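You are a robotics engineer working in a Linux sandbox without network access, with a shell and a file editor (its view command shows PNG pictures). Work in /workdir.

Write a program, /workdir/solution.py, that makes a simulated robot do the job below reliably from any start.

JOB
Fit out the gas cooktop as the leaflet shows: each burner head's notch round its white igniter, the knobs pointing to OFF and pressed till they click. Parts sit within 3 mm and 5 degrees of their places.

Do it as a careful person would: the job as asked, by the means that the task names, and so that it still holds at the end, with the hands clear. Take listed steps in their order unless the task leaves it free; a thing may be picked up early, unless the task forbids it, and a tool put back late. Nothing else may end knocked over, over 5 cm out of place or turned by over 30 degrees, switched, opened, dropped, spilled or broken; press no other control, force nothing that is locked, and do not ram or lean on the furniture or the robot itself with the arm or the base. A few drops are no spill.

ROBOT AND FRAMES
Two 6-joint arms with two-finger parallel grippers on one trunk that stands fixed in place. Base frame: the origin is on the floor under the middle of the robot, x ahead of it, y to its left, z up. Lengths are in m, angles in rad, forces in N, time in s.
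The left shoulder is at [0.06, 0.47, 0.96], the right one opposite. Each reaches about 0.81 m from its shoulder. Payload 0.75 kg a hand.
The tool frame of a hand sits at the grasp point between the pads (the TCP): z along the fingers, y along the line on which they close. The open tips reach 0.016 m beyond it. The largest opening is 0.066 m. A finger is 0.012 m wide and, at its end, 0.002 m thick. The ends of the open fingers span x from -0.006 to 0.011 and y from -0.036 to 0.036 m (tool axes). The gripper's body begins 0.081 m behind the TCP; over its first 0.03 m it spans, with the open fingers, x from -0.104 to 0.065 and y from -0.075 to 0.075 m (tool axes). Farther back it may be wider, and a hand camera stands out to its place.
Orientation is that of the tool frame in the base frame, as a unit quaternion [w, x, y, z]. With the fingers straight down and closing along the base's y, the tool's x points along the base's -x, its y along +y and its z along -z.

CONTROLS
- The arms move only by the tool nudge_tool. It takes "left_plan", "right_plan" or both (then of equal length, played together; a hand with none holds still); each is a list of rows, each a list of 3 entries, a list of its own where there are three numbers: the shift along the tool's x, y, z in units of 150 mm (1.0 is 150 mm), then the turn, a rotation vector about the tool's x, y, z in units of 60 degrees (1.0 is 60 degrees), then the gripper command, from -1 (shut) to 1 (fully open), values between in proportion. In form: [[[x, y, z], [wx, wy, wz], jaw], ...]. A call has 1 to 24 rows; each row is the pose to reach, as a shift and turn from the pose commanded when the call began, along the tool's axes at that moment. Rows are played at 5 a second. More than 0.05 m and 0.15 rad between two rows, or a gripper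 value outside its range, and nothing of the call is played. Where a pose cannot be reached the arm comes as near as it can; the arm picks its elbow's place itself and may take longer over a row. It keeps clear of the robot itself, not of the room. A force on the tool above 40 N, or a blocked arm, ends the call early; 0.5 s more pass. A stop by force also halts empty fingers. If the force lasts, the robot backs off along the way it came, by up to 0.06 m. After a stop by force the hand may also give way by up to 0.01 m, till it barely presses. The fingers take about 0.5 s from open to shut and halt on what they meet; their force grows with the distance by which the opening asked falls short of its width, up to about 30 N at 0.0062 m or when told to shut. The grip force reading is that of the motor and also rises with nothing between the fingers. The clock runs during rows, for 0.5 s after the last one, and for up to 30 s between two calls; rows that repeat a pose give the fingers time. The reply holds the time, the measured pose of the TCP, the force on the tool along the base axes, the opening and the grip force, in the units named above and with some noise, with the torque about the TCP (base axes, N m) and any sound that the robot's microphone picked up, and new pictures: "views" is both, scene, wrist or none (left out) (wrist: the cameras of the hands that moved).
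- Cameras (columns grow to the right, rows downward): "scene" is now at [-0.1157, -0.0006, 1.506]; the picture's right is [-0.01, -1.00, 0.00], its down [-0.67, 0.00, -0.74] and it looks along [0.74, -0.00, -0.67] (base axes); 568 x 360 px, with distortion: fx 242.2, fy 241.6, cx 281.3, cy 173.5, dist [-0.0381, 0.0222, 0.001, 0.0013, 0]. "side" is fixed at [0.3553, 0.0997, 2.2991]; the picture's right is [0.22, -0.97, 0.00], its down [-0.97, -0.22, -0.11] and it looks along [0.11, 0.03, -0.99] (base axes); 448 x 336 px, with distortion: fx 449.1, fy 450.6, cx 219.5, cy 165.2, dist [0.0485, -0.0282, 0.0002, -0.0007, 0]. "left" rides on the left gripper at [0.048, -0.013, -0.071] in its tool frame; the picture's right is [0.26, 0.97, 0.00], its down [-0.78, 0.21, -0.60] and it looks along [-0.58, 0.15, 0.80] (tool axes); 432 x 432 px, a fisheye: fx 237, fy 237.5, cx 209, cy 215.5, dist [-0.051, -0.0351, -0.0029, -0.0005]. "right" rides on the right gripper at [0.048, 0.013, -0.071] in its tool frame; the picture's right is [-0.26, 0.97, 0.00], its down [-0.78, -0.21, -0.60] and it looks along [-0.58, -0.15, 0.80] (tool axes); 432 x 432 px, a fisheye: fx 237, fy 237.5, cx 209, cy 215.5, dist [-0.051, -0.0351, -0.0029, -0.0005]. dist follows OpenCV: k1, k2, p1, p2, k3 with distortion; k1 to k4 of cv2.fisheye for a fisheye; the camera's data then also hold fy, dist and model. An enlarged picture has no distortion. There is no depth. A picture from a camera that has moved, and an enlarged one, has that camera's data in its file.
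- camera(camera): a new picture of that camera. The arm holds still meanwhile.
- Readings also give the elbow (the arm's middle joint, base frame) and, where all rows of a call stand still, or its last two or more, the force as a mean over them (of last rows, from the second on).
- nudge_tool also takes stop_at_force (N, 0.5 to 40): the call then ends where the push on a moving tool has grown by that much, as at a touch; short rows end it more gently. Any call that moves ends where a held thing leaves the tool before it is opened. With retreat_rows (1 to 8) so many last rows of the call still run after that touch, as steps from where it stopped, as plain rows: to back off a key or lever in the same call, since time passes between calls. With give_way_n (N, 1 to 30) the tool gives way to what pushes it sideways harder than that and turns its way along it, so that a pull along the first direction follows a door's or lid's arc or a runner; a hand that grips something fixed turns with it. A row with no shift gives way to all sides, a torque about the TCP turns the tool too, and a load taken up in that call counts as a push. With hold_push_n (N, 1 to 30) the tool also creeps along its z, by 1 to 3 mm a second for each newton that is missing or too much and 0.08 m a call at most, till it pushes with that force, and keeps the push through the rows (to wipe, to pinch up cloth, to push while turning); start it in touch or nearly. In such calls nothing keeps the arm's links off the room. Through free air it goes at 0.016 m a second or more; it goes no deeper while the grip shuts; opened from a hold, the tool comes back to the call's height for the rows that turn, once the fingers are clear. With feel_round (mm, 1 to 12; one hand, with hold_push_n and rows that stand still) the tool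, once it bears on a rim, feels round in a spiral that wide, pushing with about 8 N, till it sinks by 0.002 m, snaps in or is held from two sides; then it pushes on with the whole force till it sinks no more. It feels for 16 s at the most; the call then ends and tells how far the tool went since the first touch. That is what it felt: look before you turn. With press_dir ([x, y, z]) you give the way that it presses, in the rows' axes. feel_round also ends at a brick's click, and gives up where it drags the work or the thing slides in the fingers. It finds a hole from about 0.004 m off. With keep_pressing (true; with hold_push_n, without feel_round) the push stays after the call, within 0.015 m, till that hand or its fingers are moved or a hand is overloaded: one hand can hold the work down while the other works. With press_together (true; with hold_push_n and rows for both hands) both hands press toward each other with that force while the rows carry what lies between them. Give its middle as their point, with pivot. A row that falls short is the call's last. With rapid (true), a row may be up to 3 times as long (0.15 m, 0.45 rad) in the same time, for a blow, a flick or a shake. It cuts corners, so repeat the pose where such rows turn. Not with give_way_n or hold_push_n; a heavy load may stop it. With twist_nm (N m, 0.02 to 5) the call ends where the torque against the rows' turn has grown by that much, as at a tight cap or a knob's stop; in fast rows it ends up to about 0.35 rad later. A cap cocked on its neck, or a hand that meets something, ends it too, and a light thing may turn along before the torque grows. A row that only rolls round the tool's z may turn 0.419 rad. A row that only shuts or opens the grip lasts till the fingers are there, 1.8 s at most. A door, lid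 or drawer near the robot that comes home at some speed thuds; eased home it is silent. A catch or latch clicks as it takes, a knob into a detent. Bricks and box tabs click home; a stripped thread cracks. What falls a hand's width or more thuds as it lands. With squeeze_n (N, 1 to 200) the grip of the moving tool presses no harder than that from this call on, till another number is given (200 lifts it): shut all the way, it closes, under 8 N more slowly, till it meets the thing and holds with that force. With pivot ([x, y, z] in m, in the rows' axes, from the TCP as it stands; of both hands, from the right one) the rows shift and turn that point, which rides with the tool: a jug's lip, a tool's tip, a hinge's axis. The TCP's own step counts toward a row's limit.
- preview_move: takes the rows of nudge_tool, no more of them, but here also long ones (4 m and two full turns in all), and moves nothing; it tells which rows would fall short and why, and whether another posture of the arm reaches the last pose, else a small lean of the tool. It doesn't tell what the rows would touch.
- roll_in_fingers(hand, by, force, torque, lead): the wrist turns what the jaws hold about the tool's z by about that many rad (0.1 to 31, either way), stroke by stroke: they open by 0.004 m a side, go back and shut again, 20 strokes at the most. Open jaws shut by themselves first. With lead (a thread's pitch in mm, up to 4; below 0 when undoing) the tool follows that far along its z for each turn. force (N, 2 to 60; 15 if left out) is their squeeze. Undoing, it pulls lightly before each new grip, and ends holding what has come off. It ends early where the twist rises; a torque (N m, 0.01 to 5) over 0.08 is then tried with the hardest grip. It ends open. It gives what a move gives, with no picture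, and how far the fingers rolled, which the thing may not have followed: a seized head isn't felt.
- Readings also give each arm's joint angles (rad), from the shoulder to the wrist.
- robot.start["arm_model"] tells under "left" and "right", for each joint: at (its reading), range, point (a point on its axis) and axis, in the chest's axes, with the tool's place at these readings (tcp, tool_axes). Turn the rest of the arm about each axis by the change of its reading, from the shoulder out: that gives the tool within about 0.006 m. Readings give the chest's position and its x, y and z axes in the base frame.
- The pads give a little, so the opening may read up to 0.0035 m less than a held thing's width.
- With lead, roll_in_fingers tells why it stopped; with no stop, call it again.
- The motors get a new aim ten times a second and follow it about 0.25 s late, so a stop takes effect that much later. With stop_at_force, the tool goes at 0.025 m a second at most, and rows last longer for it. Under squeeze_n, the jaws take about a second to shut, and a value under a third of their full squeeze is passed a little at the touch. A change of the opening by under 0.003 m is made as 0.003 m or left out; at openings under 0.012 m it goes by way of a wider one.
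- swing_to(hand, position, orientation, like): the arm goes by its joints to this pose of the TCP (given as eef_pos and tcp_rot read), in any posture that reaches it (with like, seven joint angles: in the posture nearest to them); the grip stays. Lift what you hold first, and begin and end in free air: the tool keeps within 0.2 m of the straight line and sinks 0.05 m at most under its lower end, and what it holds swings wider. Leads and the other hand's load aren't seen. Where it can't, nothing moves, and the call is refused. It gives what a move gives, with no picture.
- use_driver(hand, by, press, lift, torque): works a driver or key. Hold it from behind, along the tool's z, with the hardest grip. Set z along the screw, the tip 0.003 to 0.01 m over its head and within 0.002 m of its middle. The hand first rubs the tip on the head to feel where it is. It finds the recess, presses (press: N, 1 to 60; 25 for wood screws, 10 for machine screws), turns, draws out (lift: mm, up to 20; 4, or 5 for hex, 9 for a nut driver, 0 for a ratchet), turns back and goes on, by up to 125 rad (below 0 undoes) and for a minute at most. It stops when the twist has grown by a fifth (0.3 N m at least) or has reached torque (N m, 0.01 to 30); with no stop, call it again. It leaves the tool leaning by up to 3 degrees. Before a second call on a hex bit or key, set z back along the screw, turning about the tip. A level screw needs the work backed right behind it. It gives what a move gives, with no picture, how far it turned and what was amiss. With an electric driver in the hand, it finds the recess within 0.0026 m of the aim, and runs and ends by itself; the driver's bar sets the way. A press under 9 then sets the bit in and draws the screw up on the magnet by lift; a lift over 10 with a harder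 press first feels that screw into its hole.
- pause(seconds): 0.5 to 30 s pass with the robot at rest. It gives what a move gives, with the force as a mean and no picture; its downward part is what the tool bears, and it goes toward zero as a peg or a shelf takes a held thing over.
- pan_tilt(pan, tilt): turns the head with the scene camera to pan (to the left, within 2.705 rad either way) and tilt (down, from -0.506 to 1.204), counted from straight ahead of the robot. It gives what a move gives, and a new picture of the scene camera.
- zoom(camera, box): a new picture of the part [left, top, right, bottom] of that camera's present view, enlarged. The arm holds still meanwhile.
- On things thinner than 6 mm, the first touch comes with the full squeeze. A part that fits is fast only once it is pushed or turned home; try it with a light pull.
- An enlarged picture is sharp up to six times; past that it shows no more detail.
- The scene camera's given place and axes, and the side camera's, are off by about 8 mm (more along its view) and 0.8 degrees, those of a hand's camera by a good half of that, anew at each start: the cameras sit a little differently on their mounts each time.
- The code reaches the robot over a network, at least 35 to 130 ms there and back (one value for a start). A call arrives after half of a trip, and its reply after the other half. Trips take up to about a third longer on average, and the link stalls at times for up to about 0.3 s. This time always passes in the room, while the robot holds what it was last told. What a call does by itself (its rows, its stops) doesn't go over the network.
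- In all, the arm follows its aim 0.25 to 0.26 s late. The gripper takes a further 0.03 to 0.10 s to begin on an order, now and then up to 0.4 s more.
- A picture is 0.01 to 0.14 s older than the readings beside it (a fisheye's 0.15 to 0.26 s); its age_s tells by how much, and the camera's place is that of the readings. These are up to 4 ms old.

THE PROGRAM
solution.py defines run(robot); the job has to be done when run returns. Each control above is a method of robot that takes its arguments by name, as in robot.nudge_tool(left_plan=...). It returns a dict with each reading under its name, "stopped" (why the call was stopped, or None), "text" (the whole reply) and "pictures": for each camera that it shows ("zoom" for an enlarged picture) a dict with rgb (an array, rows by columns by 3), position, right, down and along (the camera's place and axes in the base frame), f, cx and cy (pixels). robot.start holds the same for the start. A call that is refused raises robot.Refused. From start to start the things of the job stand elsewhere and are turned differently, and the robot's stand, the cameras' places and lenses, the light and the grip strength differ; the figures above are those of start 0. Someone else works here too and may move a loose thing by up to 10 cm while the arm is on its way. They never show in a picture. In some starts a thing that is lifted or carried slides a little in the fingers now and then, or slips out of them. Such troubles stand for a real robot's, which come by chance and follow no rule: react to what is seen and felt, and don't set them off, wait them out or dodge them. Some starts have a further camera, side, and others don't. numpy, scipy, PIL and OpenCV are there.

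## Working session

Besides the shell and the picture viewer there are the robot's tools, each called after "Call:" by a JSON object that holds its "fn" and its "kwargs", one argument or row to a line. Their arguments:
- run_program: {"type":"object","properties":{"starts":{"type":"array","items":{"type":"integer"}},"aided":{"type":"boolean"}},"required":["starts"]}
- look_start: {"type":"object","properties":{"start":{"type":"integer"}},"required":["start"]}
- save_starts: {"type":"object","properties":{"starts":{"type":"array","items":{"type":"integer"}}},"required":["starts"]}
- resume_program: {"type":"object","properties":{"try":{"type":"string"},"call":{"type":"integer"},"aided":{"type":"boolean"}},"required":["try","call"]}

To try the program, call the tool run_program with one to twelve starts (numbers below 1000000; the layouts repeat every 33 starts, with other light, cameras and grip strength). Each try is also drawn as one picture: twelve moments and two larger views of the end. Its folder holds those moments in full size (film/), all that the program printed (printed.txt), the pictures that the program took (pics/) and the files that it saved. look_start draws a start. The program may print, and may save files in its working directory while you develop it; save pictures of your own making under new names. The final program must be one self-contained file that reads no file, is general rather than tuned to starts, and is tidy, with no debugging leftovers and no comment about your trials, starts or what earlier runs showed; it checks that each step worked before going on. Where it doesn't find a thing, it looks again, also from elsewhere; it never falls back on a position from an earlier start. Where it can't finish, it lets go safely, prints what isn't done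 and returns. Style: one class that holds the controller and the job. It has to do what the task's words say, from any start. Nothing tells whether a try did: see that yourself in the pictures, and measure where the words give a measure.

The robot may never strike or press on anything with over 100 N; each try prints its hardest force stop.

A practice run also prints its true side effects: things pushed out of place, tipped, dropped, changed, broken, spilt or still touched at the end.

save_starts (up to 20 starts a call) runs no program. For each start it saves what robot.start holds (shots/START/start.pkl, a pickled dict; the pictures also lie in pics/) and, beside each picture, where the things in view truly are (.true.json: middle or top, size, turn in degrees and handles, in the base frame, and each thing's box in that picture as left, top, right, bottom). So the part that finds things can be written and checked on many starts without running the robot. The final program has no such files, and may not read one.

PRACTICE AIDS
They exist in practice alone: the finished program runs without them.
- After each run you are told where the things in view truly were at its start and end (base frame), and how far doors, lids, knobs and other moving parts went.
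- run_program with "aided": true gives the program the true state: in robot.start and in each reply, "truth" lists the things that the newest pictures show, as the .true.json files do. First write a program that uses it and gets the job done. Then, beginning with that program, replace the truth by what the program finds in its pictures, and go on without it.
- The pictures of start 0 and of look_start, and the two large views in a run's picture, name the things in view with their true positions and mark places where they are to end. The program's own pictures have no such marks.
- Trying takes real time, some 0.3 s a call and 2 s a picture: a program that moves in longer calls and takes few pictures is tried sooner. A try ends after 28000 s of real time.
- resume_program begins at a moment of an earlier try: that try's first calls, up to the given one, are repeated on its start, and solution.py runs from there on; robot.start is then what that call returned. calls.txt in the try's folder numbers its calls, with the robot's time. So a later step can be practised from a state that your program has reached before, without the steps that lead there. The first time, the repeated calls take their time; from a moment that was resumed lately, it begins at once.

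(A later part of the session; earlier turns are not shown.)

View /workdir/pics/m.png

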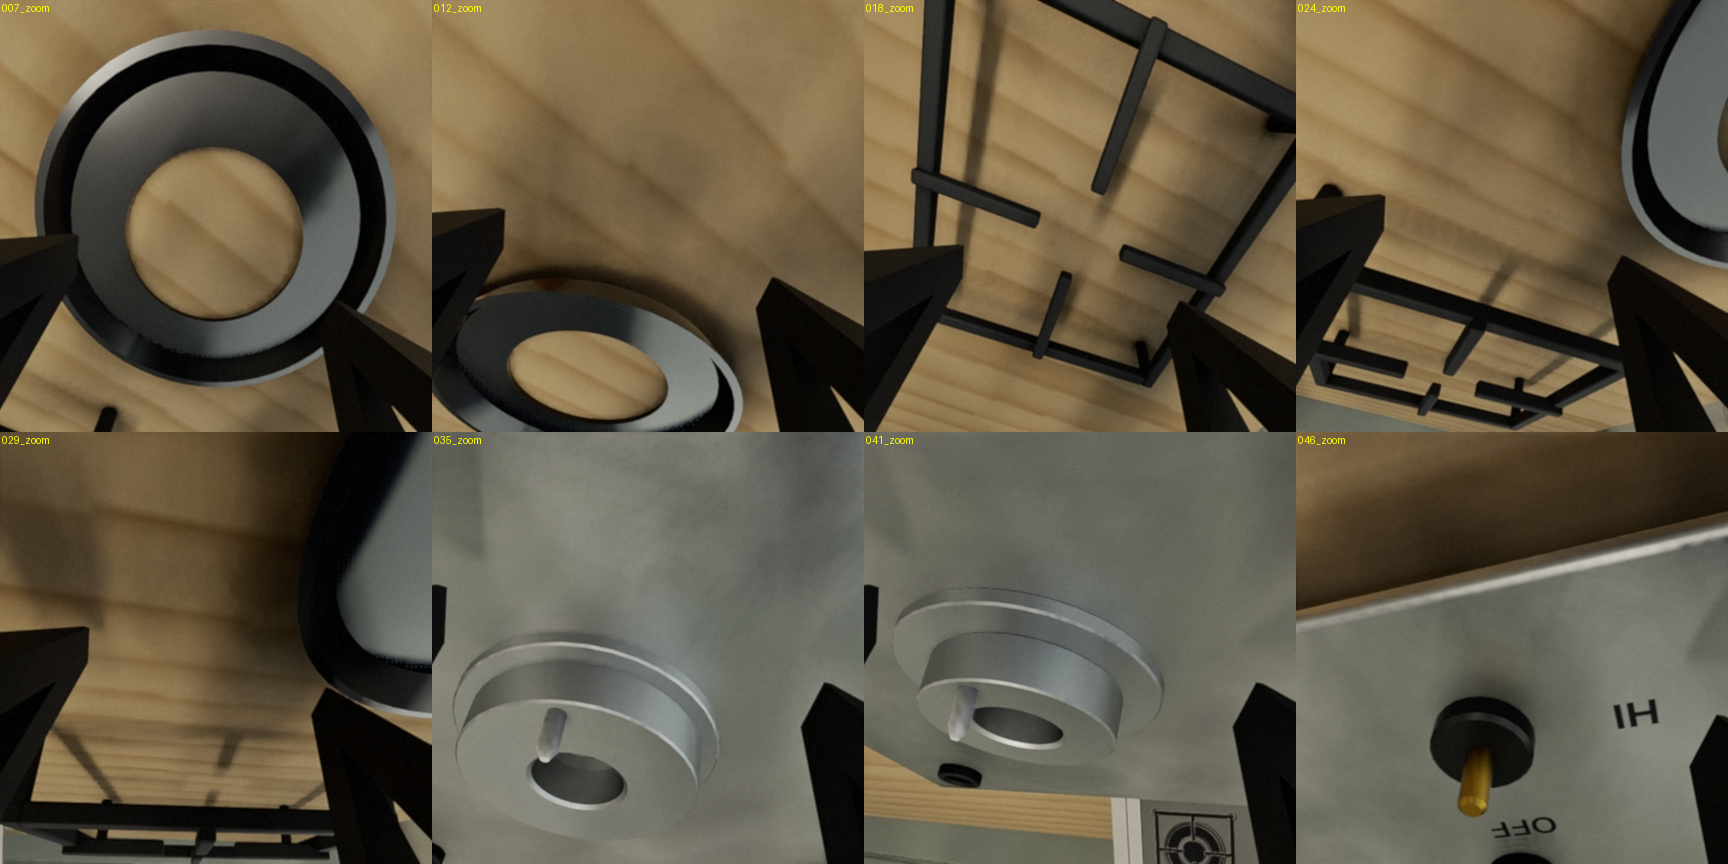

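```bash
cd /workdir; ls; ls dev runs; cat dev/base0.py
```

```text
dev
lay.py
pics
runs
shots
solution.py
start0
dev:
ba1.py
ba2.py
base0.py
geo.py
kin1.py
kin2.py
mont.py
poses.pkl
reach.py
vis0.py

runs:
002_start0
003_start0
004_start0
005_start0
006_start0
007_start0
008_start0
009_start0
import numpy as np, cv2, pickle
from scipy.spatial.transform import Rotation as Rot
np.set_printoptions(precision=4, suppress=True, linewidth=200)
DOWN = np.diag([-1.0, 1.0, -1.0])
def rz(a): return Rot.from_rotvec([0,0,a]).as_matrix()
def q2R(q): return Rot.from_quat([q[1],q[2],q[3],q[0]]).as_matrix()
class B:
    def __init__(s, robot):
        s.r = robot; s.last = robot.start
        s.cmd = {h:s.pose(h) for h in ('left','right')}
        s.jaw = {'left':1.0,'right':1.0}
        s.log=[]
    def pose(s,h):
        return np.array(s.last[h+'_eef_pos']), q2R(s.last[h+'_tcp_rot'])
    def rec(s,name,r):
        s.log.append((name,{k:v for k,v in r.items()}, dict(s.cmd)))
        if 'left_eef_pos' in r: s.last=r
        return r
    def go(s,h,p=None,R=None,jaw=None,step=0.04,hold=0,**kw):
        p0,R0=s.cmd[h]
        p=p0 if p is None else np.array(p,float); R=R0 if R is None else R
        if jaw is not None: s.jaw[h]=jaw
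        d=R0.T@(p-p0); w=Rot.from_matrix(R0.T@R).as_rotvec()
        n=max(1,int(np.ceil(max(np.linalg.norm(d)/step,np.linalg.norm(w)/0.13))))
        if n+hold>24:
            s.go(h,(p+p0)/2,R0@Rot.from_rotvec(w/2).as_matrix(),step=step,**kw)
            return s.go(h,p,R,step=step,hold=hold,**kw)
        rows=[[list(d*min(1,(i+1)/n)/0.15),list(w*min(1,(i+1)/n)/(np.pi/3)),s.jaw[h]] for i in range(n+hold)]
        r=s.r.nudge_tool(**{h+'_plan':rows},**kw)
        s.cmd[h]=(p,R)
        s.rec('go',r)
        pm,Rm=s.pose(h)
        print(h,'t',r['clock'],'cmd',p,'err mm',(pm-p)*1e3,'deg',np.degrees(Rot.from_matrix(Rm@R.T).as_rotvec()).round(2),'F',r[h+'_wrist_force'],'op',r[h+'_opening'],r['stopped'] or '')
        return r
    def cam(s,c): return s.rec('cam',s.r.camera(camera=c))
    def zoom(s,c,box): return s.rec('zoom',s.r.zoom(camera=c,box=list(box)))
    def save(s): pickle.dump(s.log,open('log.pkl','wb'))
SH={'left':np.array([0.06,0.47,0.96]),'right':np.array([0.06,-0.47,0.96])}
def ori(az,lean,roll=0.0):
    return rz(az)@Rot.from_rotvec([0,-lean,0]).as_matrix()@DOWN@rz(roll)
def azim(h,p): d=np.array(p)-SH[h]; return np.arctan2(d[1],d[0])
CAMP={'left':np.array([0.048,-0.013,-0.071]),'right':np.array([0.048,0.013,-0.071])}
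def proj(c,P):
    P=np.atleast_2d(P); X=(P-c['position'])@np.array([c['right'],c['down'],c['along']]).T
    if c.get('model')=='fisheye':
        r=np.hypot(X[:,0],X[:,1]); t=np.arctan2(r,X[:,2]); k=c['dist']
        td=t*(1+k[0]*t**2+k[1]*t**4+k[2]*t**6+k[3]*t**8); s=td/np.maximum(r,1e-9)
        return np.c_[c['f']*X[:,0]*s+c['cx'],c['fy']*X[:,1]*s+c['cy']]
    x=X[:,:2]/X[:,2:]
    if 'dist' in c:
        k=c['dist']; r2=(x**2).sum(1,keepdims=True)
        x=x*(1+k[0]*r2+k[1]*r2**2)+np.c_[2*k[2]*x[:,0]*x[:,1]+k[3]*(r2[:,0]+2*x[:,0]**2),k[2]*(r2[:,0]+2*x[:,1]**2)+2*k[3]*x[:,0]*x[:,1]]
    return x*[c['f'],c.get('fy',c['f'])]+[c['cx'],c['cy']]
def shot(b,h,P,rad):
    c=b.cam(h)['pictures'][h]
    u=proj(c,P)[0]; half=max(30,237*rad/np.linalg.norm(np.array(P)-c['position']))
    box=[int(max(0,u[0]-half)),int(max(0,u[1]-half)),int(min(431,u[0]+half)),int(min(431,u[1]+half))]
    r=b.zoom(h,box); z=r['pictures']['zoom']; print('zoom',box,z['f'],z['cx'],z['cy'],r['text'][:40])
def ry(a): return Rot.from_rotvec([0,a,0]).as_matrix()
def rx(a): return Rot.from_rotvec([a,0,0]).as_matrix()
L1,L2,L3,BEND=0.3058,0.3000,0.1997,0.1961
R0=ry(-np.pi/2)@DOWN
def canon(h,q):
    s=-1 if h=='left' else 1
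    return np.array([s*q[0],q[1],q[3],s*q[4],q[5],s*q[6]])
def fk(h,q):
    A=rz(q[0]); E=SH[h]+A@ry(q[1]+BEND-np.pi/2)[:,0]*L1
    F=A@ry(q[1]+q[2]-np.pi/2); W=E+F[:,0]*L2
    R=F@rx(q[3])@ry(q[4])@rx(q[5])@R0
    return W+R[:,2]*L3,R
def ik(h,p,R):
    W=np.array(p)-R[:,2]*L3-SH[h]; a=np.arctan2(W[1],W[0]); r=np.hypot(W[0],W[1]); D=np.hypot(r,W[2])
    c=(D*D-L1*L1-L2*L2)/(2*L1*L2)
    if abs(c)>1: return None
    b=np.arccos(c); e1=np.arctan2(W[2],r)+np.arctan2(L2*np.sin(b),L1+L2*np.cos(b))
    q2=np.pi/2-BEND-e1; q3=b+BEND
    M=(rz(a)@ry(q2+q3-np.pi/2)).T@R@R0.T
    q5=np.arccos(np.clip(M[0,0],-1,1)); q4=np.arctan2(M[1,0],-M[2,0]); q6=np.arctan2(M[0,1],M[0,2])
    return np.array([a,q2,q3,q4,q5,q6])
def okq(q): return q is not None and q[1]<1.19 and 0.33<q[2]<3.0 and 0.25<q[4]<2.1 and abs(q[3])<1.6 and abs(q[5])<2.9
def play(b,h,poses,**kw):
    p0,Ra=b.cmd[h]
    rows=[[list(Ra.T@(p-p0)/0.15),list(Rot.from_matrix(Ra.T@R).as_rotvec()/(np.pi/3)),b.jaw[h]] for p,R in poses]
    r=b.r.nudge_tool(**{h+'_plan':rows},**kw); b.cmd[h]=poses[-1]; b.last=r
    if 'reach' in r['text'] or r['stopped']: print('!!',r['stopped'],[x for x in r['text'].split('\n') if 'reach' in x])
    return r
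def jac(h,q):
    p,R=fk(h,q); J=np.zeros((6,6))
    for j in range(6):
        d=np.zeros(6); d[j]=1e-5; p2,R2=fk(h,q+d); J[:,j]=np.r_[p2-p,Rot.from_matrix(R2@R.T).as_rotvec()]/1e-5
    return J
```

```bash
cd /workdir; cat dev/vis0.py; cat dev/ba2.py
```

```text
import numpy as np, cv2
from scipy.spatial.transform import Rotation as Rot
from scipy.ndimage import map_coordinates
def T_of(R,p):
    T=np.eye(4); T[:3,:3]=R; T[:3,3]=p; return T
def inv(T):
    return T_of(T[:3,:3].T,-T[:3,:3].T@T[:3,3])
def app(T,P): return P@T[:3,:3].T+T[:3,3]
def step(x): return T_of(Rot.from_rotvec(x[3:]).as_matrix(),x[:3])
def camT(c):
    R=np.array([c['right'],c['down'],c['along']]).T; u,_,v=np.linalg.svd(R)
    return T_of(u@v,c['position'])
def pj(c,X):
    if c.get('model')=='fisheye':
        r=np.hypot(X[:,0],X[:,1]); t=np.arctan2(r,X[:,2]); k=c['dist']
        td=t*(1+k[0]*t**2+k[1]*t**4+k[2]*t**6+k[3]*t**8); s=td/np.maximum(r,1e-9)
        u=np.c_[c['f']*X[:,0]*s+c['cx'],c['fy']*X[:,1]*s+c['cy']]
        u[t>1.25]=-999
        return u
    x=X[:,:2]/np.maximum(X[:,2:],1e-3)
    if 'dist' in c:
        k=c['dist']; r2=(x**2).sum(1,keepdims=True)
        x=x*(1+k[0]*r2+k[1]*r2**2)+np.c_[2*k[2]*x[:,0]*x[:,1]+k[3]*(r2[:,0]+2*x[:,0]**2),k[2]*(r2[:,0]+2*x[:,1]**2)+2*k[3]*x[:,0]*x[:,1]]
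    return x*[c['f'],c.get('fy',c['f'])]+[c['cx'],c['cy']]
def circ(c,r,z,n=48):
    a=np.arange(n)*2*np.pi/n
    return np.c_[c[0]+r*np.cos(a),c[1]+r*np.sin(a),np.full(n,z)]
def tube(r_in,r_out,z0,z1,x=0.,y=0.): return (0,x,y,r_in,r_out,z0,z1)
def box(hx,hy,z0,z1,x=0.,y=0.): return (1,x,y,hx,hy,z0,z1)
def cast(solids,o,d):
    best=np.full(len(d),np.inf); d=np.where(np.abs(d)<1e-9,1e-9,d)
    a=d[:,0]**2+d[:,1]**2
    def slab(k,lo,hi):
        t0,t1=(lo-o[k])/d[:,k],(hi-o[k])/d[:,k]; return np.minimum(t0,t1),np.maximum(t0,t1)
    def cyl(x,y,r):
        b=((o[0]-x)*d[:,0]+(o[1]-y)*d[:,1])/a; q=b*b-((o[0]-x)**2+(o[1]-y)**2-r*r)/a
        s=np.sqrt(np.maximum(q,0)); return np.where(q>0,-b-s,np.inf),np.where(q>0,-b+s,-np.inf)
    for kind,x,y,p,q,z0,z1 in solids:
        lo,hi=slab(2,z0,z1)
        for l,h in ([slab(0,x-p,x+p),slab(1,y-q,y+q)] if kind else [cyl(x,y,q)]):
            lo,hi=np.maximum(lo,l),np.minimum(hi,h)
        if not kind and p>0:
            l,h=cyl(x,y,p); lo=np.where((lo>l)&(lo<h),h,lo)
        best=np.where((lo<hi)&(lo>0),np.minimum(best,lo),best)
    return best
def arc(r,z,x=0.,y=0.,n=48,a0=0,a1=2*np.pi):
    a=a0+(np.arange(n)+.5)*(a1-a0)/n
    return np.c_[x+r*np.cos(a),y+r*np.sin(a),np.full(n,z),-np.sin(a),np.cos(a),np.zeros(n)]
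def seg(p,q,n=8):
    p,q=np.array(p,float),np.array(q,float); s=(np.arange(n)[:,None]+.5)/n
    return np.c_[p+(q-p)*s,np.tile((q-p)/np.linalg.norm(q-p),(n,1))]
def normals(c,T,E):
    u=pj(c,app(T,E[:,:3])); t=pj(c,app(T,E[:,:3]+1e-4*E[:,3:]))-u
    l=np.maximum(np.linalg.norm(t,axis=1,keepdims=True),1e-9)
    return u,np.c_[-t[:,1],t[:,0]]/l
def sides(c,T,E,n):
    """unit-pixel offset in object space along image normal"""
    o=inv(T)[:3,3]; ray=E[:,:3]-o; w=np.cross(ray,E[:,3:]); w/=np.maximum(np.linalg.norm(w,axis=1,keepdims=True),1e-12)
    g=((pj(c,app(T,E[:,:3]+1e-4*w))-pj(c,app(T,E[:,:3])))*n).sum(1)/1e-4
    return o,ray,w/np.where(np.abs(g)<1e-6,1e-6,g)[:,None]
def profile(img,u,n,R):
    s=np.arange(-R-1,R+1.01,0.5)
    xy=(u[:,None]+n[:,None]*s[None,:,None]).astype(np.float32)
    v=cv2.remap(img,xy[...,0],xy[...,1],cv2.INTER_CUBIC,borderMode=cv2.BORDER_REPLICATE)
    return s[2:-2],(v[:,4:]-v[:,:-4])/2
def search(img,u,n,pol,R,floor=4.0):
    s,g=profile(img,u,n,R)
    m=np.linalg.norm(g,axis=2)/np.sqrt(3); m=np.where(pol[:,None]*g.sum(2)<0,0,m)
    peak=np.zeros_like(m); peak[:,1:-1]=np.where((m[:,1:-1]>=m[:,:-2])&(m[:,1:-1]>m[:,2:]),m[:,1:-1],0)
    k=np.argmax(peak*np.exp(-.5*(s/(0.7*R))**2),axis=1); k=np.clip(k,1,len(s)-2); i=np.arange(len(u))
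    a,b,cc=m[i,k-1],m[i,k],m[i,k+1]
    off=s[k]+0.5*np.clip(0.5*(a-cc)/np.minimum(a-2*b+cc,-1e-6),-1,1)
    st=peak[i,k]
    return off,np.clip((st-floor)/floor,0,1)
def prep(c): return cv2.GaussianBlur(c['rgb'].astype(np.float32),(0,0),0.6)
def inside(c,u,m=4):
    h,w=c['rgb'].shape[:2]; ok=(u[:,0]>m)&(u[:,1]>m)&(u[:,0]<w-m)&(u[:,1]<h-m)
    if c.get('model')=='fisheye': ok&=np.hypot(u[:,0]-c['cx'],u[:,1]-c['cy'])<222
    return ok
exec(open('/workdir/dev/base0.py').read()); exec(open('/workdir/dev/vis0.py').read())
from scipy.optimize import least_squares
import PIL.Image as I
L=pickle.load(open('/workdir/runs/005_start0/log.pkl','rb'))
V=[]
for n,r,c in L:
    if n=='pause': last=r; cm=c
    if n=='cam':
        h=list(r['pictures'])[0]; V.append((h,r['pictures'][h],last,cm))
names='bu bv hs sri sro sh ku kv kr kh'.split()
g0=np.array([.03,.12,.079,.0055,.009,.004,-.095,.045,.0105,.006]); ZP=0.045
def model(g):
    bu,bv,hs,sri,sro,sh,ku,kv,kr,kh=g
    S=[tube(sri,sro,0,sh,bu+a*hs,s*bv+b*hs) for s in(1,-1) for a in (1,-1) for b in (1,-1)]+[tube(0,kr,0,kh,ku,s*kv) for s in (1,-1)]
    E=[arc(r,z,t[1],t[2],24) for t in S for r in t[3:5] if r>0 for z in t[5:]]
    P=[[.135,.23,0],[-.135,.23,0],[-.135,-.23,0],[.135,-.23,0]]
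    X=[seg(P[i],P[i+1],40) for i in range(3)]
    return S,np.vstack(E),np.vstack(X)
H=T_of(np.eye(3),[.57,.16,.74+ZP])
def fingermask(h):
    m=np.max([c['rgb'].max(2) for hh,c,_,_ in V if hh==h],axis=0)<75
    return cv2.dilate(m.astype(np.uint8),np.ones((9,9)))>0
FM={h:fingermask(h) for h in SH}
def select(h,c,T,g):
    S,E,X=model(g); u,n=normals(c,T,E); o,ray,w=sides(c,T,E,n)
    hit=lambda k: cast(S,o,ray+k*w)<2
    a,b,a2,b2=hit(.1),hit(-.1),hit(1.5),hit(-1.5)
    pol=np.r_[np.where(b,1,-1),np.zeros(len(X))]; ok=np.r_[(a!=b)&(a==a2)&(b==b2),np.ones(len(X),bool)]
    E=np.vstack([E,X]); u,n=normals(c,T,E); ok&=inside(c,u)
    ui=np.clip(u.astype(int),0,431); ok&=~FM[h][ui[:,1],ui[:,0]]
    return E,u,n,pol,ok
def coarse(h,c,T,g):
    img=cv2.GaussianBlur(c['rgb'].astype(np.float32).mean(2),(0,0),1.5); gx,gy=np.gradient(img)[::-1]
    E,u,n,pol,ok=select(h,c,T,g); E,n,pol=E[ok],n[ok],pol[ok]; X=app(T,E[:,:3]); best=(-1,None)
    for w in np.radians(np.stack(np.meshgrid(np.arange(-7,7,.6),np.arange(-7,7,.6),np.arange(-6,6.1,1.5)),-1).reshape(-1,3)):
        R=Rot.from_rotvec(w).as_matrix(); ui=np.clip(np.round(pj(c,X@R.T)).astype(int),0,431)
        d=gx[ui[:,1],ui[:,0]]*n[:,0]+gy[ui[:,1],ui[:,0]]*n[:,1]
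        sc=np.clip(np.where(pol==0,abs(d),d*pol),-10,10).mean()
        if sc>best[0]: best=(sc,R)
    return T_of(best[1],[0,0,0])@T
def fit(h,c,T,g,Rs):
    img=prep(c)
    for R in Rs:
        E,u,n,pol,ok=select(h,c,T,g); off,w=search(img,u,n,pol,R); w=w*ok; k=w>0
        tg=u+n*off[:,None]
        f=lambda x: np.r_[((pj(c,app(step(x)@T,E[k,:3]))-tg[k])*n[k]).sum(1)*w[k],x[:3]/.02,x[3:]/.1]
        s=least_squares(f,np.zeros(6),loss='cauchy',f_scale=R/6); T=step(s.x)@T
    return T,(k,tg,n,w,s.fun[:-6],pol)
Ts=[coarse(h,c,inv(camT(c))@H,g0) for h,c,_,_ in V]
g=g0.copy()
for it in range(4):
    out=[fit(v[0],v[1],T,g,[6,6,4,3,2] if it<2 else [2]) for v,T in zip(V,Ts)]; Ts=[o[0] for o in out]
    good=[i for i,o in enumerate(out) if (o[1][0]&(o[1][5]!=0)).sum()>70]
    def f(x):
        S,E,X=model(x[:10]); E=np.vstack([E,X]); r=[]
        for j,i in enumerate(good):
            k,tg,n,w,_,_=out[i][1]
            r.append(((pj(V[i][1],app(step(x[10+6*j:16+6*j])@Ts[i],E[k,:3]))-tg[k])*n[k]).sum(1)*w[k])
        return np.concatenate(r)
    s=least_squares(f,np.r_[g,np.zeros(6*len(good))],loss='cauchy',f_scale=.4,x_scale=1e-3,max_nfev=12); g=s.x[:10]
    for j,i in enumerate(good): Ts[i]=step(s.x[10+6*j:16+6*j])@Ts[i]
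    print(dict(zip(names,(g*1e3).round(2).tolist())),len(good),np.median(abs(s.fun)))
res=[]
for i,(v,T,o) in enumerate(zip(V,Ts,out)):
    D=inv(camT(v[1]))@H@inv(T)
    print(i,v[0],(o[1][0]&(o[1][5]!=0)).sum(),np.median(abs(o[1][4])).round(2),(camT(v[1])[:3,:3]@D[:3,3]*1e3).round(1),np.degrees(camT(v[1])[:3,:3]@Rot.from_matrix(D[:3,:3]).as_rotvec()).round(2))
    res.append((v[0],H@inv(T),camT(v[1]),v[2],v[3],i in good))
pickle.dump(res,open('/workdir/dev/poses.pkl','wb'))
```

View /workdir/start0/pics/000_scene.png

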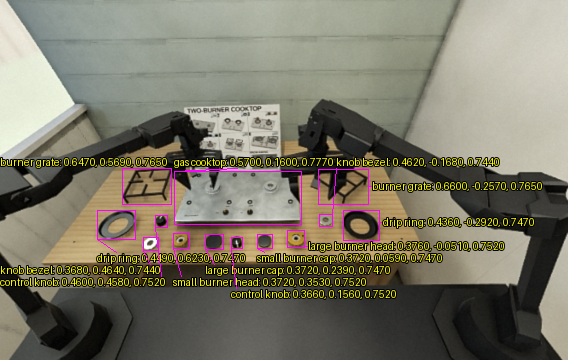

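```bash
cd /workdir; ls runs/009_start0/pics runs/006_start0/pics | grep png | tr '\n' ' '; cat dev/geo.py; cat dev/mont.py; cat dev/reach.py; cat solution.py | tail -40
```

```text
000_left.png 000_right.png 000_scene.png 000_side.png 076_left.png 077_zoom.png 079_left.png 080_zoom.png 082_left.png 083_zoom.png 086_left.png 087_zoom.png 089_left.png 090_zoom.png 093_scene.png 094_zoom.png 096_zoom.png 097_zoom.png 000_left.png 000_right.png 000_scene.png 000_side.png 006_left.png 007_zoom.png 011_left.png 012_zoom.png 017_left.png 018_zoom.png 023_left.png 024_zoom.png 028_left.png 029_zoom.png 034_left.png 035_zoom.png 040_left.png 041_zoom.png 045_left.png 046_zoom.png exec(open('/workdir/dev/base0.py').read()); exec(open('/workdir/dev/vis0.py').read())
from scipy.optimize import least_squares
import PIL.Image as I, sys
L=pickle.load(open('/workdir/runs/004_start0/log.pkl','rb'))
CAL={'left':(np.radians([0.81,-0.13,-0.06,-2.68,0.13,0.29]),np.r_[.0024,.0002,.0024,0,0,0]),'right':(np.radians([-0.64,-0.13,0.14,1.05,0.44,-5.64]),np.r_[.0051,-.0012,.0024,-.008,0,0])}
Z=[]
for n,r,c in L:
    if n=='go': last=r
    if n=='cam': h=list(r['pictures'])[0]
    if n=='zoom':
        z=r['pictures']['zoom']; q=canon(h,last[h+'_joint angles']); p,R=fk(h,q); p2,R2=fk(h,q+CAL[h][0])
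        Z.append((z,T_of(R2,p2)@inv(T_of(R,p))@camT(z)@step(CAL[h][1])))
def solve(views,P,yaw,model,g0,fixed,Rs=(12,12,8,6,4,3,3,2,2),shift=None):
    names=list(g0); free=[k for k in names if k not in fixed]; g=dict(g0)
    Ts=[inv(Z[v][1])@T_of(rz(np.radians(yaw)),P) for v in views]; T0=list(Ts)
    def sel(c,T,g):
        S,E=model({k:v*1e-3 for k,v in g.items()}); u,n=normals(c,T,E); o,ray,w=sides(c,T,E,n)
        vis=np.maximum(cast(S,o,ray+.3*w),cast(S,o,ray-.3*w))>0.996
        return E,u,n,vis&inside(c,u)
    for i,v in enumerate(views):
        c=Z[v][0]; img=cv2.GaussianBlur(prep(c),(0,0),1.5); gy,gx=np.gradient(img,axis=(0,1)); best=(-1,)
        for s in (0.96,0.98,1,1.02,1.04):
            T=Ts[i].copy(); T[:3,3]*=s; E,u,n,ok=sel(c,T,g); u,n=u[ok],n[ok]
            for d in np.stack(np.meshgrid(np.arange(-40,41,2),np.arange(-40,41,2)),-1).reshape(-1,2):
                ui=np.clip(np.round(u+d).astype(int),0,431)
                sc=np.minimum(np.linalg.norm(gx[ui[:,1],ui[:,0]]*n[:,:1]+gy[ui[:,1],ui[:,0]]*n[:,1:],axis=1),6).mean()
                if sc>best[0]: best=(sc,T,d)
        T=best[1]; T[:2,3]+=best[2]/c['f']*T[2,3]; Ts[i]=T
    for R in Rs:
        M=[]
        for v,T in zip(views,Ts):
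            c=Z[v][0]; E,u,n,ok=sel(c,T,g); off,w=search(prep(c),u,n,np.zeros(len(u)),R,2.0); M.append((u+n*off[:,None],n,w*ok))
        def f(x):
            gg=dict(g); gg.update({k:g[k]+x[i] for i,k in enumerate(free)}); _,E=model({k:v*1e-3 for k,v in gg.items()}); r=[]
            for j,(v,T,(tg,n,w)) in enumerate(zip(views,Ts,M)):
                Tn=T@step(x[len(free)+6*j:len(free)+6*j+6]*[1e-3,1e-3,1e-3,.01,.01,.01])
                r.append(((pj(Z[v][0],app(Tn,E[:,:3]))-tg)*n).sum(1)*w)
                D=inv(T0[j])@Tn; r.append(np.r_[D[:3,3]/.004,Rot.from_matrix(D[:3,:3]).as_rotvec()/[.004,.004,.02]]*.5)
            return np.r_[np.concatenate(r),[(gg[k]-g0[k])*.2 for k in free]]
        s=least_squares(f,np.zeros(len(free)+6*len(views)),loss='cauchy',f_scale=R/4,max_nfev=15)
        for i,k in enumerate(free): g[k]+=s.x[i]
        Ts=[T@step(s.x[len(free)+6*j:len(free)+6*j+6]*[1e-3,1e-3,1e-3,.01,.01,.01]) for j,T in enumerate(Ts)]
    print({k:round(float(v),2) for k,v in g.items()},[(app(Z[v][1]@T,np.zeros((1,3)))[0]-P).round(4)*1e3 for v,T in zip(views,Ts)])
    out=[]
    for v,T in zip(views,Ts):
        c=Z[v][0]; E,u,n,ok=sel(c,T,g); im=np.ascontiguousarray(c['rgb']).copy()
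        for p in u[ok]: cv2.circle(im,(int(p[0]*16),int(p[1]*16)),10,(255,0,255),-1,cv2.LINE_AA,4)
        out.append(im)
    return out
def head(g):
    S=[tube(g['ri'],g['r'],g['zf'],g['h']),tube(0,g['r'],g['zb'],g['zf']),tube(0,.011,0,g['zb'])]
    a=.2; w=g['nw']/2; x=np.sqrt(g['r']**2-w*w); h=g['h']
    return S,np.vstack([arc(g['r'],h,a0=a,a1=2*np.pi-a),arc(g['ri'],h),arc(g['ri'],g['zf']),arc(g['rk'],g['zf']),arc(g['r'],g['zb'],a0=a,a1=2*np.pi-a),
      seg([g['nr'],w,h],[x,w,h]),seg([g['nr'],-w,h],[x,-w,h]),seg([g['nr'],w,h],[g['nr'],-w,h])])
def cap(g):
    return [tube(0,g['r'],g['zb'],g['h'])],np.vstack([arc(g['r'],g['h']),arc(g['r'],g['zb'])])
def bezel(g): return [tube(g['ri'],g['r'],0,g['h'])],np.vstack([arc(g['r'],g['h']),arc(g['ri'],g['h']),arc(g['r'],0),arc(g['rb'],0)])
def knob(g):
    h=g['h']; w=g['w']/2; q=[[g['a'],w,h],[g['b'],w,h],[g['b'],-w,h],[g['a'],-w,h]]
    return [tube(0,g['r'],0,h)],np.vstack([arc(g['r'],h),arc(g['r0'],0)]+[seg(q[i],q[(i+1)%4]) for i in range(4)])
def ring(g):
    return [tube(g['rw'],g['r'],0,g['h']),tube(g['ri'],g['rw'],0,g['zf'])],np.vstack([arc(g['r'],g['h']),arc(g['rw'],g['h']),arc(g['ri'],g['zf']),arc(g['ri'],0),arc(g['r'],0),arc(g['rw'],g['zf'])])
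def burner(g):
    return [tube(0,g['rf'],0,g['zf']),tube(g['ri'],g['r'],0,g['h'])],np.vstack([arc(g['rf'],g['zf']),arc(g['rf'],0),arc(g['r'],g['zf']),arc(g['r'],g['h']),arc(g['ri'],g['h'])])
if __name__=='__main__':
    o=[]
    o+=solve([0,1],[.372,.353,.74],66,head,dict(r=24,h=24,ri=13.5,zf=17,zb=9,rk=7.3,nw=8,nr=16),['h','r'])
    o+=solve([18,19],[.376,-.051,.74],-78,head,dict(r=29,h=24,ri=13.5,zf=17,zb=9,rk=7.3,nw=8,nr=21),['h','r'])
    o+=solve([2,3],[.372,.239,.74],0,cap,dict(r=30,h=13.5,zb=6),['r','h'])
    o+=solve([4,5],[.366,.156,.74],198,knob,dict(r=17,r0=17,h=24,w=3,a=1.5,b=16),['r','h'])
    o+=solve([6,7],[.368,.464,.74],0,bezel,dict(r=23,h=8,ri=11,rb=11.2),['r','h'])
    o+=solve([8,9],[.449,.623,.74],0,ring,dict(r=64,rw=60,h=14,ri=35,zf=3),['r','h'],Rs=(4,4,3,3,2,2))
    o+=solve([12,13],[.5987,.2786,.783],0,burner,dict(rf=34,zf=3,r=29,h=15,ri=12),[])
    o+=solve([14],[.5987,.0414,.783],0,burner,dict(rf=34,zf=3,r=24,h=15,ri=12),[])
    o+=[o[-1]*0]
    I.fromarray(np.vstack([np.hstack(o[i:i+4]) for i in (0,4,8,12)])).save('/workdir/pics/m.png')
import sys
from PIL import Image, ImageDraw
def mont(files,out,cols=3,scale=1.0,label=True):
    ims=[Image.open(f).convert('RGB') for f in files]
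    ims=[i.resize((int(i.width*scale),int(i.height*scale)),Image.LANCZOS) for i in ims]
    w=max(i.width for i in ims);h=max(i.height for i in ims)
    W=Image.new('RGB',(w*cols,h*((len(ims)+cols-1)//cols)))
    for k,i in enumerate(ims):
        if label: ImageDraw.Draw(i).text((2,2),files[k].split('/')[-1][:-4],fill=(255,255,0))
        W.paste(i,((k%cols)*w,(k//cols)*h))
    W.save(out)
if __name__=='__main__':
    mont(sys.argv[3:],'/workdir/pics/m.png',int(sys.argv[1]),float(sys.argv[2]))
import pickle, json, glob, numpy as np
def things(s):
    th = {}
    for f in glob.glob(f'/workdir/shots/{s}/pics/*.true.json'):
        for t in json.load(open(f))['things']:
            th[(t['name'],tuple(t['centre']))]=t
    return [t for k,t in sorted(th.items())]
def tilt(p,side,L=0.598):
    S=np.array([0.06,0.47*side,0.96]); d=np.hypot(*(p[:2]-S[:2])); h=p[2]-S[2]
    for a in range(0,91):
        t=np.radians(a)
        if np.hypot(d-0.2*np.sin(t),h+0.2*np.cos(t))<=L: return a
    return 99
if __name__=='__main__':
  st=pickle.load(open('/workdir/shots/0/start.pkl','rb'))
  P=np.array(st['arm_model']['left']['point']); T=np.array(st['arm_model']['left']['tcp'])
  print(np.linalg.norm(P[3]-P[1]),np.linalg.norm(P[5]-P[3]),np.linalg.norm(T-P[5]))
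  for s in range(20):
    T=things(s); c=[t for t in T if t['name']=='gas cooktop'][0]
    a=np.radians(c['yaw']%180-90); R=np.array([[np.cos(a),-np.sin(a)],[np.sin(a),np.cos(a)]])
    f=lambda u,v,z: np.r_[np.array(c['centre'][:2])+R@[u,v],z]
    o=f"{s:2d} {c['centre'][:2]} {np.degrees(a):3.0f} "
    for n,p in (('LB',f(.025,.12,.815)),('RB',f(.025,-.12,.815)),('LK',f(-.1,.045,.81)),('RK',f(-.1,-.045,.81))):
        o+=f"{n} {tilt(p,1):2d}/{tilt(p,-1):2d} "
    o+='|'
    for t in T:
        if t['name']!='gas cooktop':
            p=np.array(t['centre']); p[2]=t['foot_top_z'][1]
            nm=''.join(w[0] for w in t['name'].split())
            o+=f" {nm} {tilt(p,1)}/{tilt(p,-1)}"
    print(o)
    return W+R[:,2]*L3,R
def ik(h,p,R):
    W=np.array(p)-R[:,2]*L3-SH[h]; a=np.arctan2(W[1],W[0]); r=np.hypot(W[0],W[1]); D=np.hypot(r,W[2])
    c=(D*D-L1*L1-L2*L2)/(2*L1*L2)
    if abs(c)>1: return None
    b=np.arccos(c); e1=np.arctan2(W[2],r)+np.arctan2(L2*np.sin(b),L1+L2*np.cos(b))
    q2=np.pi/2-BEND-e1; q3=b+BEND
    M=(rz(a)@ry(q2+q3-np.pi/2)).T@R@R0.T
    q5=np.arccos(np.clip(M[0,0],-1,1)); q4=np.arctan2(M[1,0],-M[2,0]); q6=np.arctan2(M[0,1],M[0,2])
    return np.array([a,q2,q3,q4,q5,q6])
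def okq(q): return q is not None and q[1]<1.19 and 0.33<q[2]<3.0 and 0.25<q[4]<2.1 and abs(q[3])<1.6 and abs(q[5])<2.9
def play(b,h,poses,**kw):
    p0,Ra=b.cmd[h]
    rows=[[list(Ra.T@(p-p0)/0.15),list(Rot.from_matrix(Ra.T@R).as_rotvec()/(np.pi/3)),b.jaw[h]] for p,R in poses]
    r=b.r.nudge_tool(**{h+'_plan':rows},**kw); b.cmd[h]=poses[-1]; b.last=r
    if 'reach' in r['text'] or r['stopped']: print('!!',r['stopped'],[x for x in r['text'].split('\n') if 'reach' in x])
    return r
def jac(h,q):
    p,R=fk(h,q); J=np.zeros((6,6))
    for j in range(6):
        d=np.zeros(6); d[j]=1e-5; p2,R2=fk(h,q+d); J[:,j]=np.r_[p2-p,Rot.from_matrix(R2@R.T).as_rotvec()]/1e-5
    return J
def run(robot):
    b=B(robot)
    b.go('right',[0.30,-0.30,1.0],DOWN)
    def view(h,P,box,back,up,lean=0.0,roll=0.0):
        P=np.array(P); az=azim(h,P); d=np.array([np.cos(az),np.sin(az),0])
        p=P-d*back+[0,0,up]
        q=b.cmd[h][0].copy(); q[2]=max(q[2],0.87); b.go(h,q)
        b.go(h,[p[0],p[1],0.87],ori(az,lean,roll))
        b.go(h,p,ori(az,lean,roll)); b.cam(h); b.zoom(h,box)
    view('left',[0.449,0.623,0.747],[110,60,310,260],0.01,0.065)
    view('left',[0.449,0.623,0.747],[110,70,310,270],0.09,0.025,0.2)
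    view('left',[0.647,0.569,0.765],[100,50,320,270],0.0,0.12)
    view('left',[0.647,0.569,0.765],[100,70,320,290],0.14,0.045,0.35)
    view('left',[0.647,0.569,0.765],[100,70,320,290],0.15,0.005,0.5,0.3)
    view('left',[0.599,0.279,0.80],[130,100,290,260],0.05,0.02,0.3)
    view('left',[0.599,0.041,0.80],[130,100,290,260],0.05,0.015,0.6)
    view('left',[0.47,0.205,0.80],[140,100,280,240],0.035,0.025,0.2)
    b.save()
```

```bash
cd /workdir; python3 dev/mont.py 4 1 runs/009_start0/pics/{007,012,018,024,029,035,041,046}_zoom.png; cp pics/m.png pics/m1.png; python3 dev/mont.py 4 1 runs/006_start0/pics/{076_left,077_zoom,080_zoom,083_zoom,087_zoom,090_zoom,089_left}.png; python3 dev/reach.py
```

```text
0.3058179360338435 0.3000188994046875 0.19974891739381218
 0 [0.57, 0.16]   0 LB  0/99 RB 27/45 LK  0/99 RK  0/36 | bg 0/99 bg 99/12 ck 0/30 ck 0/99 dr 99/0 dr 0/99 kb 0/99 kb 56/0 lbc 0/99 lbh 4/0 sbc 0/5 sbh 0/99
 1 [0.584, 0.212]  -5 LB  0/99 RB 19/66 LK  0/99 RK  0/62 | bg 0/99 bg 99/32 ck 0/36 ck 0/99 dr 0/99 dr 99/0 kb 28/0 kb 0/99 lbc 0/99 lbh 0/0 sbc 0/17 sbh 0/99
 2 [0.536, 0.203]   2 LB  0/99 RB 12/50 LK  0/99 RK  0/42 | bg 99/0 bg 15/99 ck 0/52 ck 0/27 dr 99/0 dr 0/99 kb 0/0 kb 0/99 lbc 0/99 lbh 0/8 sbc 17/0 sbh 0/99
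 3 [0.58, 0.128]  -8 LB  3/99 RB 32/35 LK  0/76 RK  0/32 | bg 99/6 bg 21/99 ck 0/18 ck 0/42 dr 99/0 dr 0/99 kb 14/0 kb 0/99 lbc 0/99 lbh 0/0 sbc 0/3 sbh 0/99
 4 [0.583, 0.192]   1 LB  0/99 RB 25/63 LK  0/99 RK  0/49 | bg 7/99 bg 99/19 ck 0/16 ck 0/39 dr 99/0 dr 0/99 kb 0/99 kb 27/0 lbc 0/99 lbh 0/0 sbc 0/3 sbh 0/99
 5 [0.645, 0.111]  -3 LB 20/99 RB 62/54 LK  0/99 RK  9/40 | bg 5/99 bg 99/34 ck 0/2 ck 0/27 dr 0/99 dr 99/0 kb 53/0 kb 0/99 lbc 0/99 lbh 20/0 sbc 99/0 sbh 0/99
 6 [0.545, 0.265]   1 LB  0/99 RB  4/99 LK  0/99 RK  0/99 | bg 0/99 bg 99/15 ck 0/99 ck 5/0 dr 0/99 dr 44/0 kb 0/0 kb 0/99 lbc 0/99 lbh 0/0 sbc 0/24 sbh 0/99
 7 [0.581, 0.202]   3 LB  0/99 RB 23/72 LK  0/99 RK  0/51 | bg 99/31 bg 28/99 ck 0/99 ck 23/0 dr 0/99 dr 99/0 kb 0/99 kb 51/8 lbc 0/99 lbh 0/0 sbc 0/10 sbh 0/99
 8 [0.553, 0.192]  -1 LB  0/99 RB 17/49 LK  0/99 RK  0/43 | bg 99/0 bg 0/99 ck 0/61 ck 0/35 dr 60/0 dr 0/99 kb 0/99 kb 8/0 lbc 0/99 lbh 0/0 sbc 0/15 sbh 0/99
 9 [0.533, 0.256]  -3 LB  0/99 RB  0/69 LK  0/99 RK  0/70 | bg 0/99 bg 99/29 ck 0/52 ck 0/18 dr 47/0 dr 0/99 kb 0/99 kb 9/0 lbc 0/99 lbh 0/0 sbc 12/0 sbh 0/99
10 [0.568, 0.165]  -1 LB  0/99 RB 25/45 LK  0/99 RK  0/38 | bg 12/99 bg 99/30 ck 0/54 ck 0/19 dr 0/99 dr 99/0 kb 0/99 kb 53/1 lbc 0/99 lbh 0/0 sbc 0/0 sbh 0/99
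11 [0.58, 0.134]   4 LB  0/99 RB 37/44 LK  0/58 RK  0/30 | bg 99/18 bg 16/99 ck 0/39 ck 0/26 dr 99/0 dr 0/99 kb 30/0 kb 0/99 lbc 0/99 lbh 4/0 sbc 0/1 sbh 0/99
12 [0.592, 0.201]   2 LB  0/99 RB 26/99 LK  0/99 RK  0/54 | bg 99/21 bg 41/99 ck 0/17 ck 0/38 dr 99/0 dr 0/99 kb 0/99 kb 99/0 lbc 0/99 lbh 0/0 sbc 18/0 sbh 0/99
13 [0.566, 0.153]   0 LB  0/99 RB 27/42 LK  0/73 RK  0/33 | bg 99/32 bg 26/99 ck 0/31 ck 0/11 dr 99/0 dr 0/99 kb 0/99 kb 99/0 lbc 0/99 lbh 0/0 sbc 99/0 sbh 0/99
14 [0.62, 0.21]   0 LB  2/99 RB 31/99 LK  0/99 RK  0/99 | bg 5/99 bg 99/26 ck 0/99 ck 0/33 dr 0/99 dr 99/0 kb 0/99 kb 39/4 lbc 0/99 lbh 8/0 sbc 0/9 sbh 0/99
15 [0.587, 0.202]  -4 LB  0/99 RB 22/63 LK  0/99 RK  0/57 | bg 0/99 bg 99/30 ck 0/5 ck 0/45 dr 0/99 dr 99/0 kb 0/99 kb 71/0 lbc 0/99 lbh 0/0 sbc 0/27 sbh 0/99
16 [0.632, 0.104]   6 LB 11/99 RB 67/56 LK  0/59 RK 12/33 | bg 99/27 bg 40/99 ck 0/31 ck 0/18 dr 99/0 dr 0/99 kb 56/0 kb 0/99 lbc 0/99 lbh 21/0 sbc 0/2 sbh 0/99
17 [0.623, 0.103]   0 LB 13/99 RB 57/47 LK  0/63 RK  7/32 | bg 99/32 bg 42/99 ck 0/99 ck 0/99 dr 99/0 dr 0/99 kb 0/99 kb 99/0 lbc 0/49 lbh 19/0 sbc 0/18 sbh 0/99
18 [0.601, 0.121]   0 LB  5/99 RB 44/44 LK  0/64 RK  0/32 | bg 99/0 bg 22/99 ck 0/25 ck 0/49 dr 99/0 dr 0/99 kb 28/0 kb 0/99 lbc 0/99 lbh 8/0 sbc 0/0 sbh 0/99
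19 [0.603, 0.177]   2 LB  0/99 RB 33/68 LK  0/99 RK  0/48 | bg 0/99 bg 99/22 ck 0/43 ck 0/33 dr 0/99 dr 99/0 kb 29/0 kb 0/99 lbc 0/99 lbh 0/0 sbc 0/0 sbh 0/99
```

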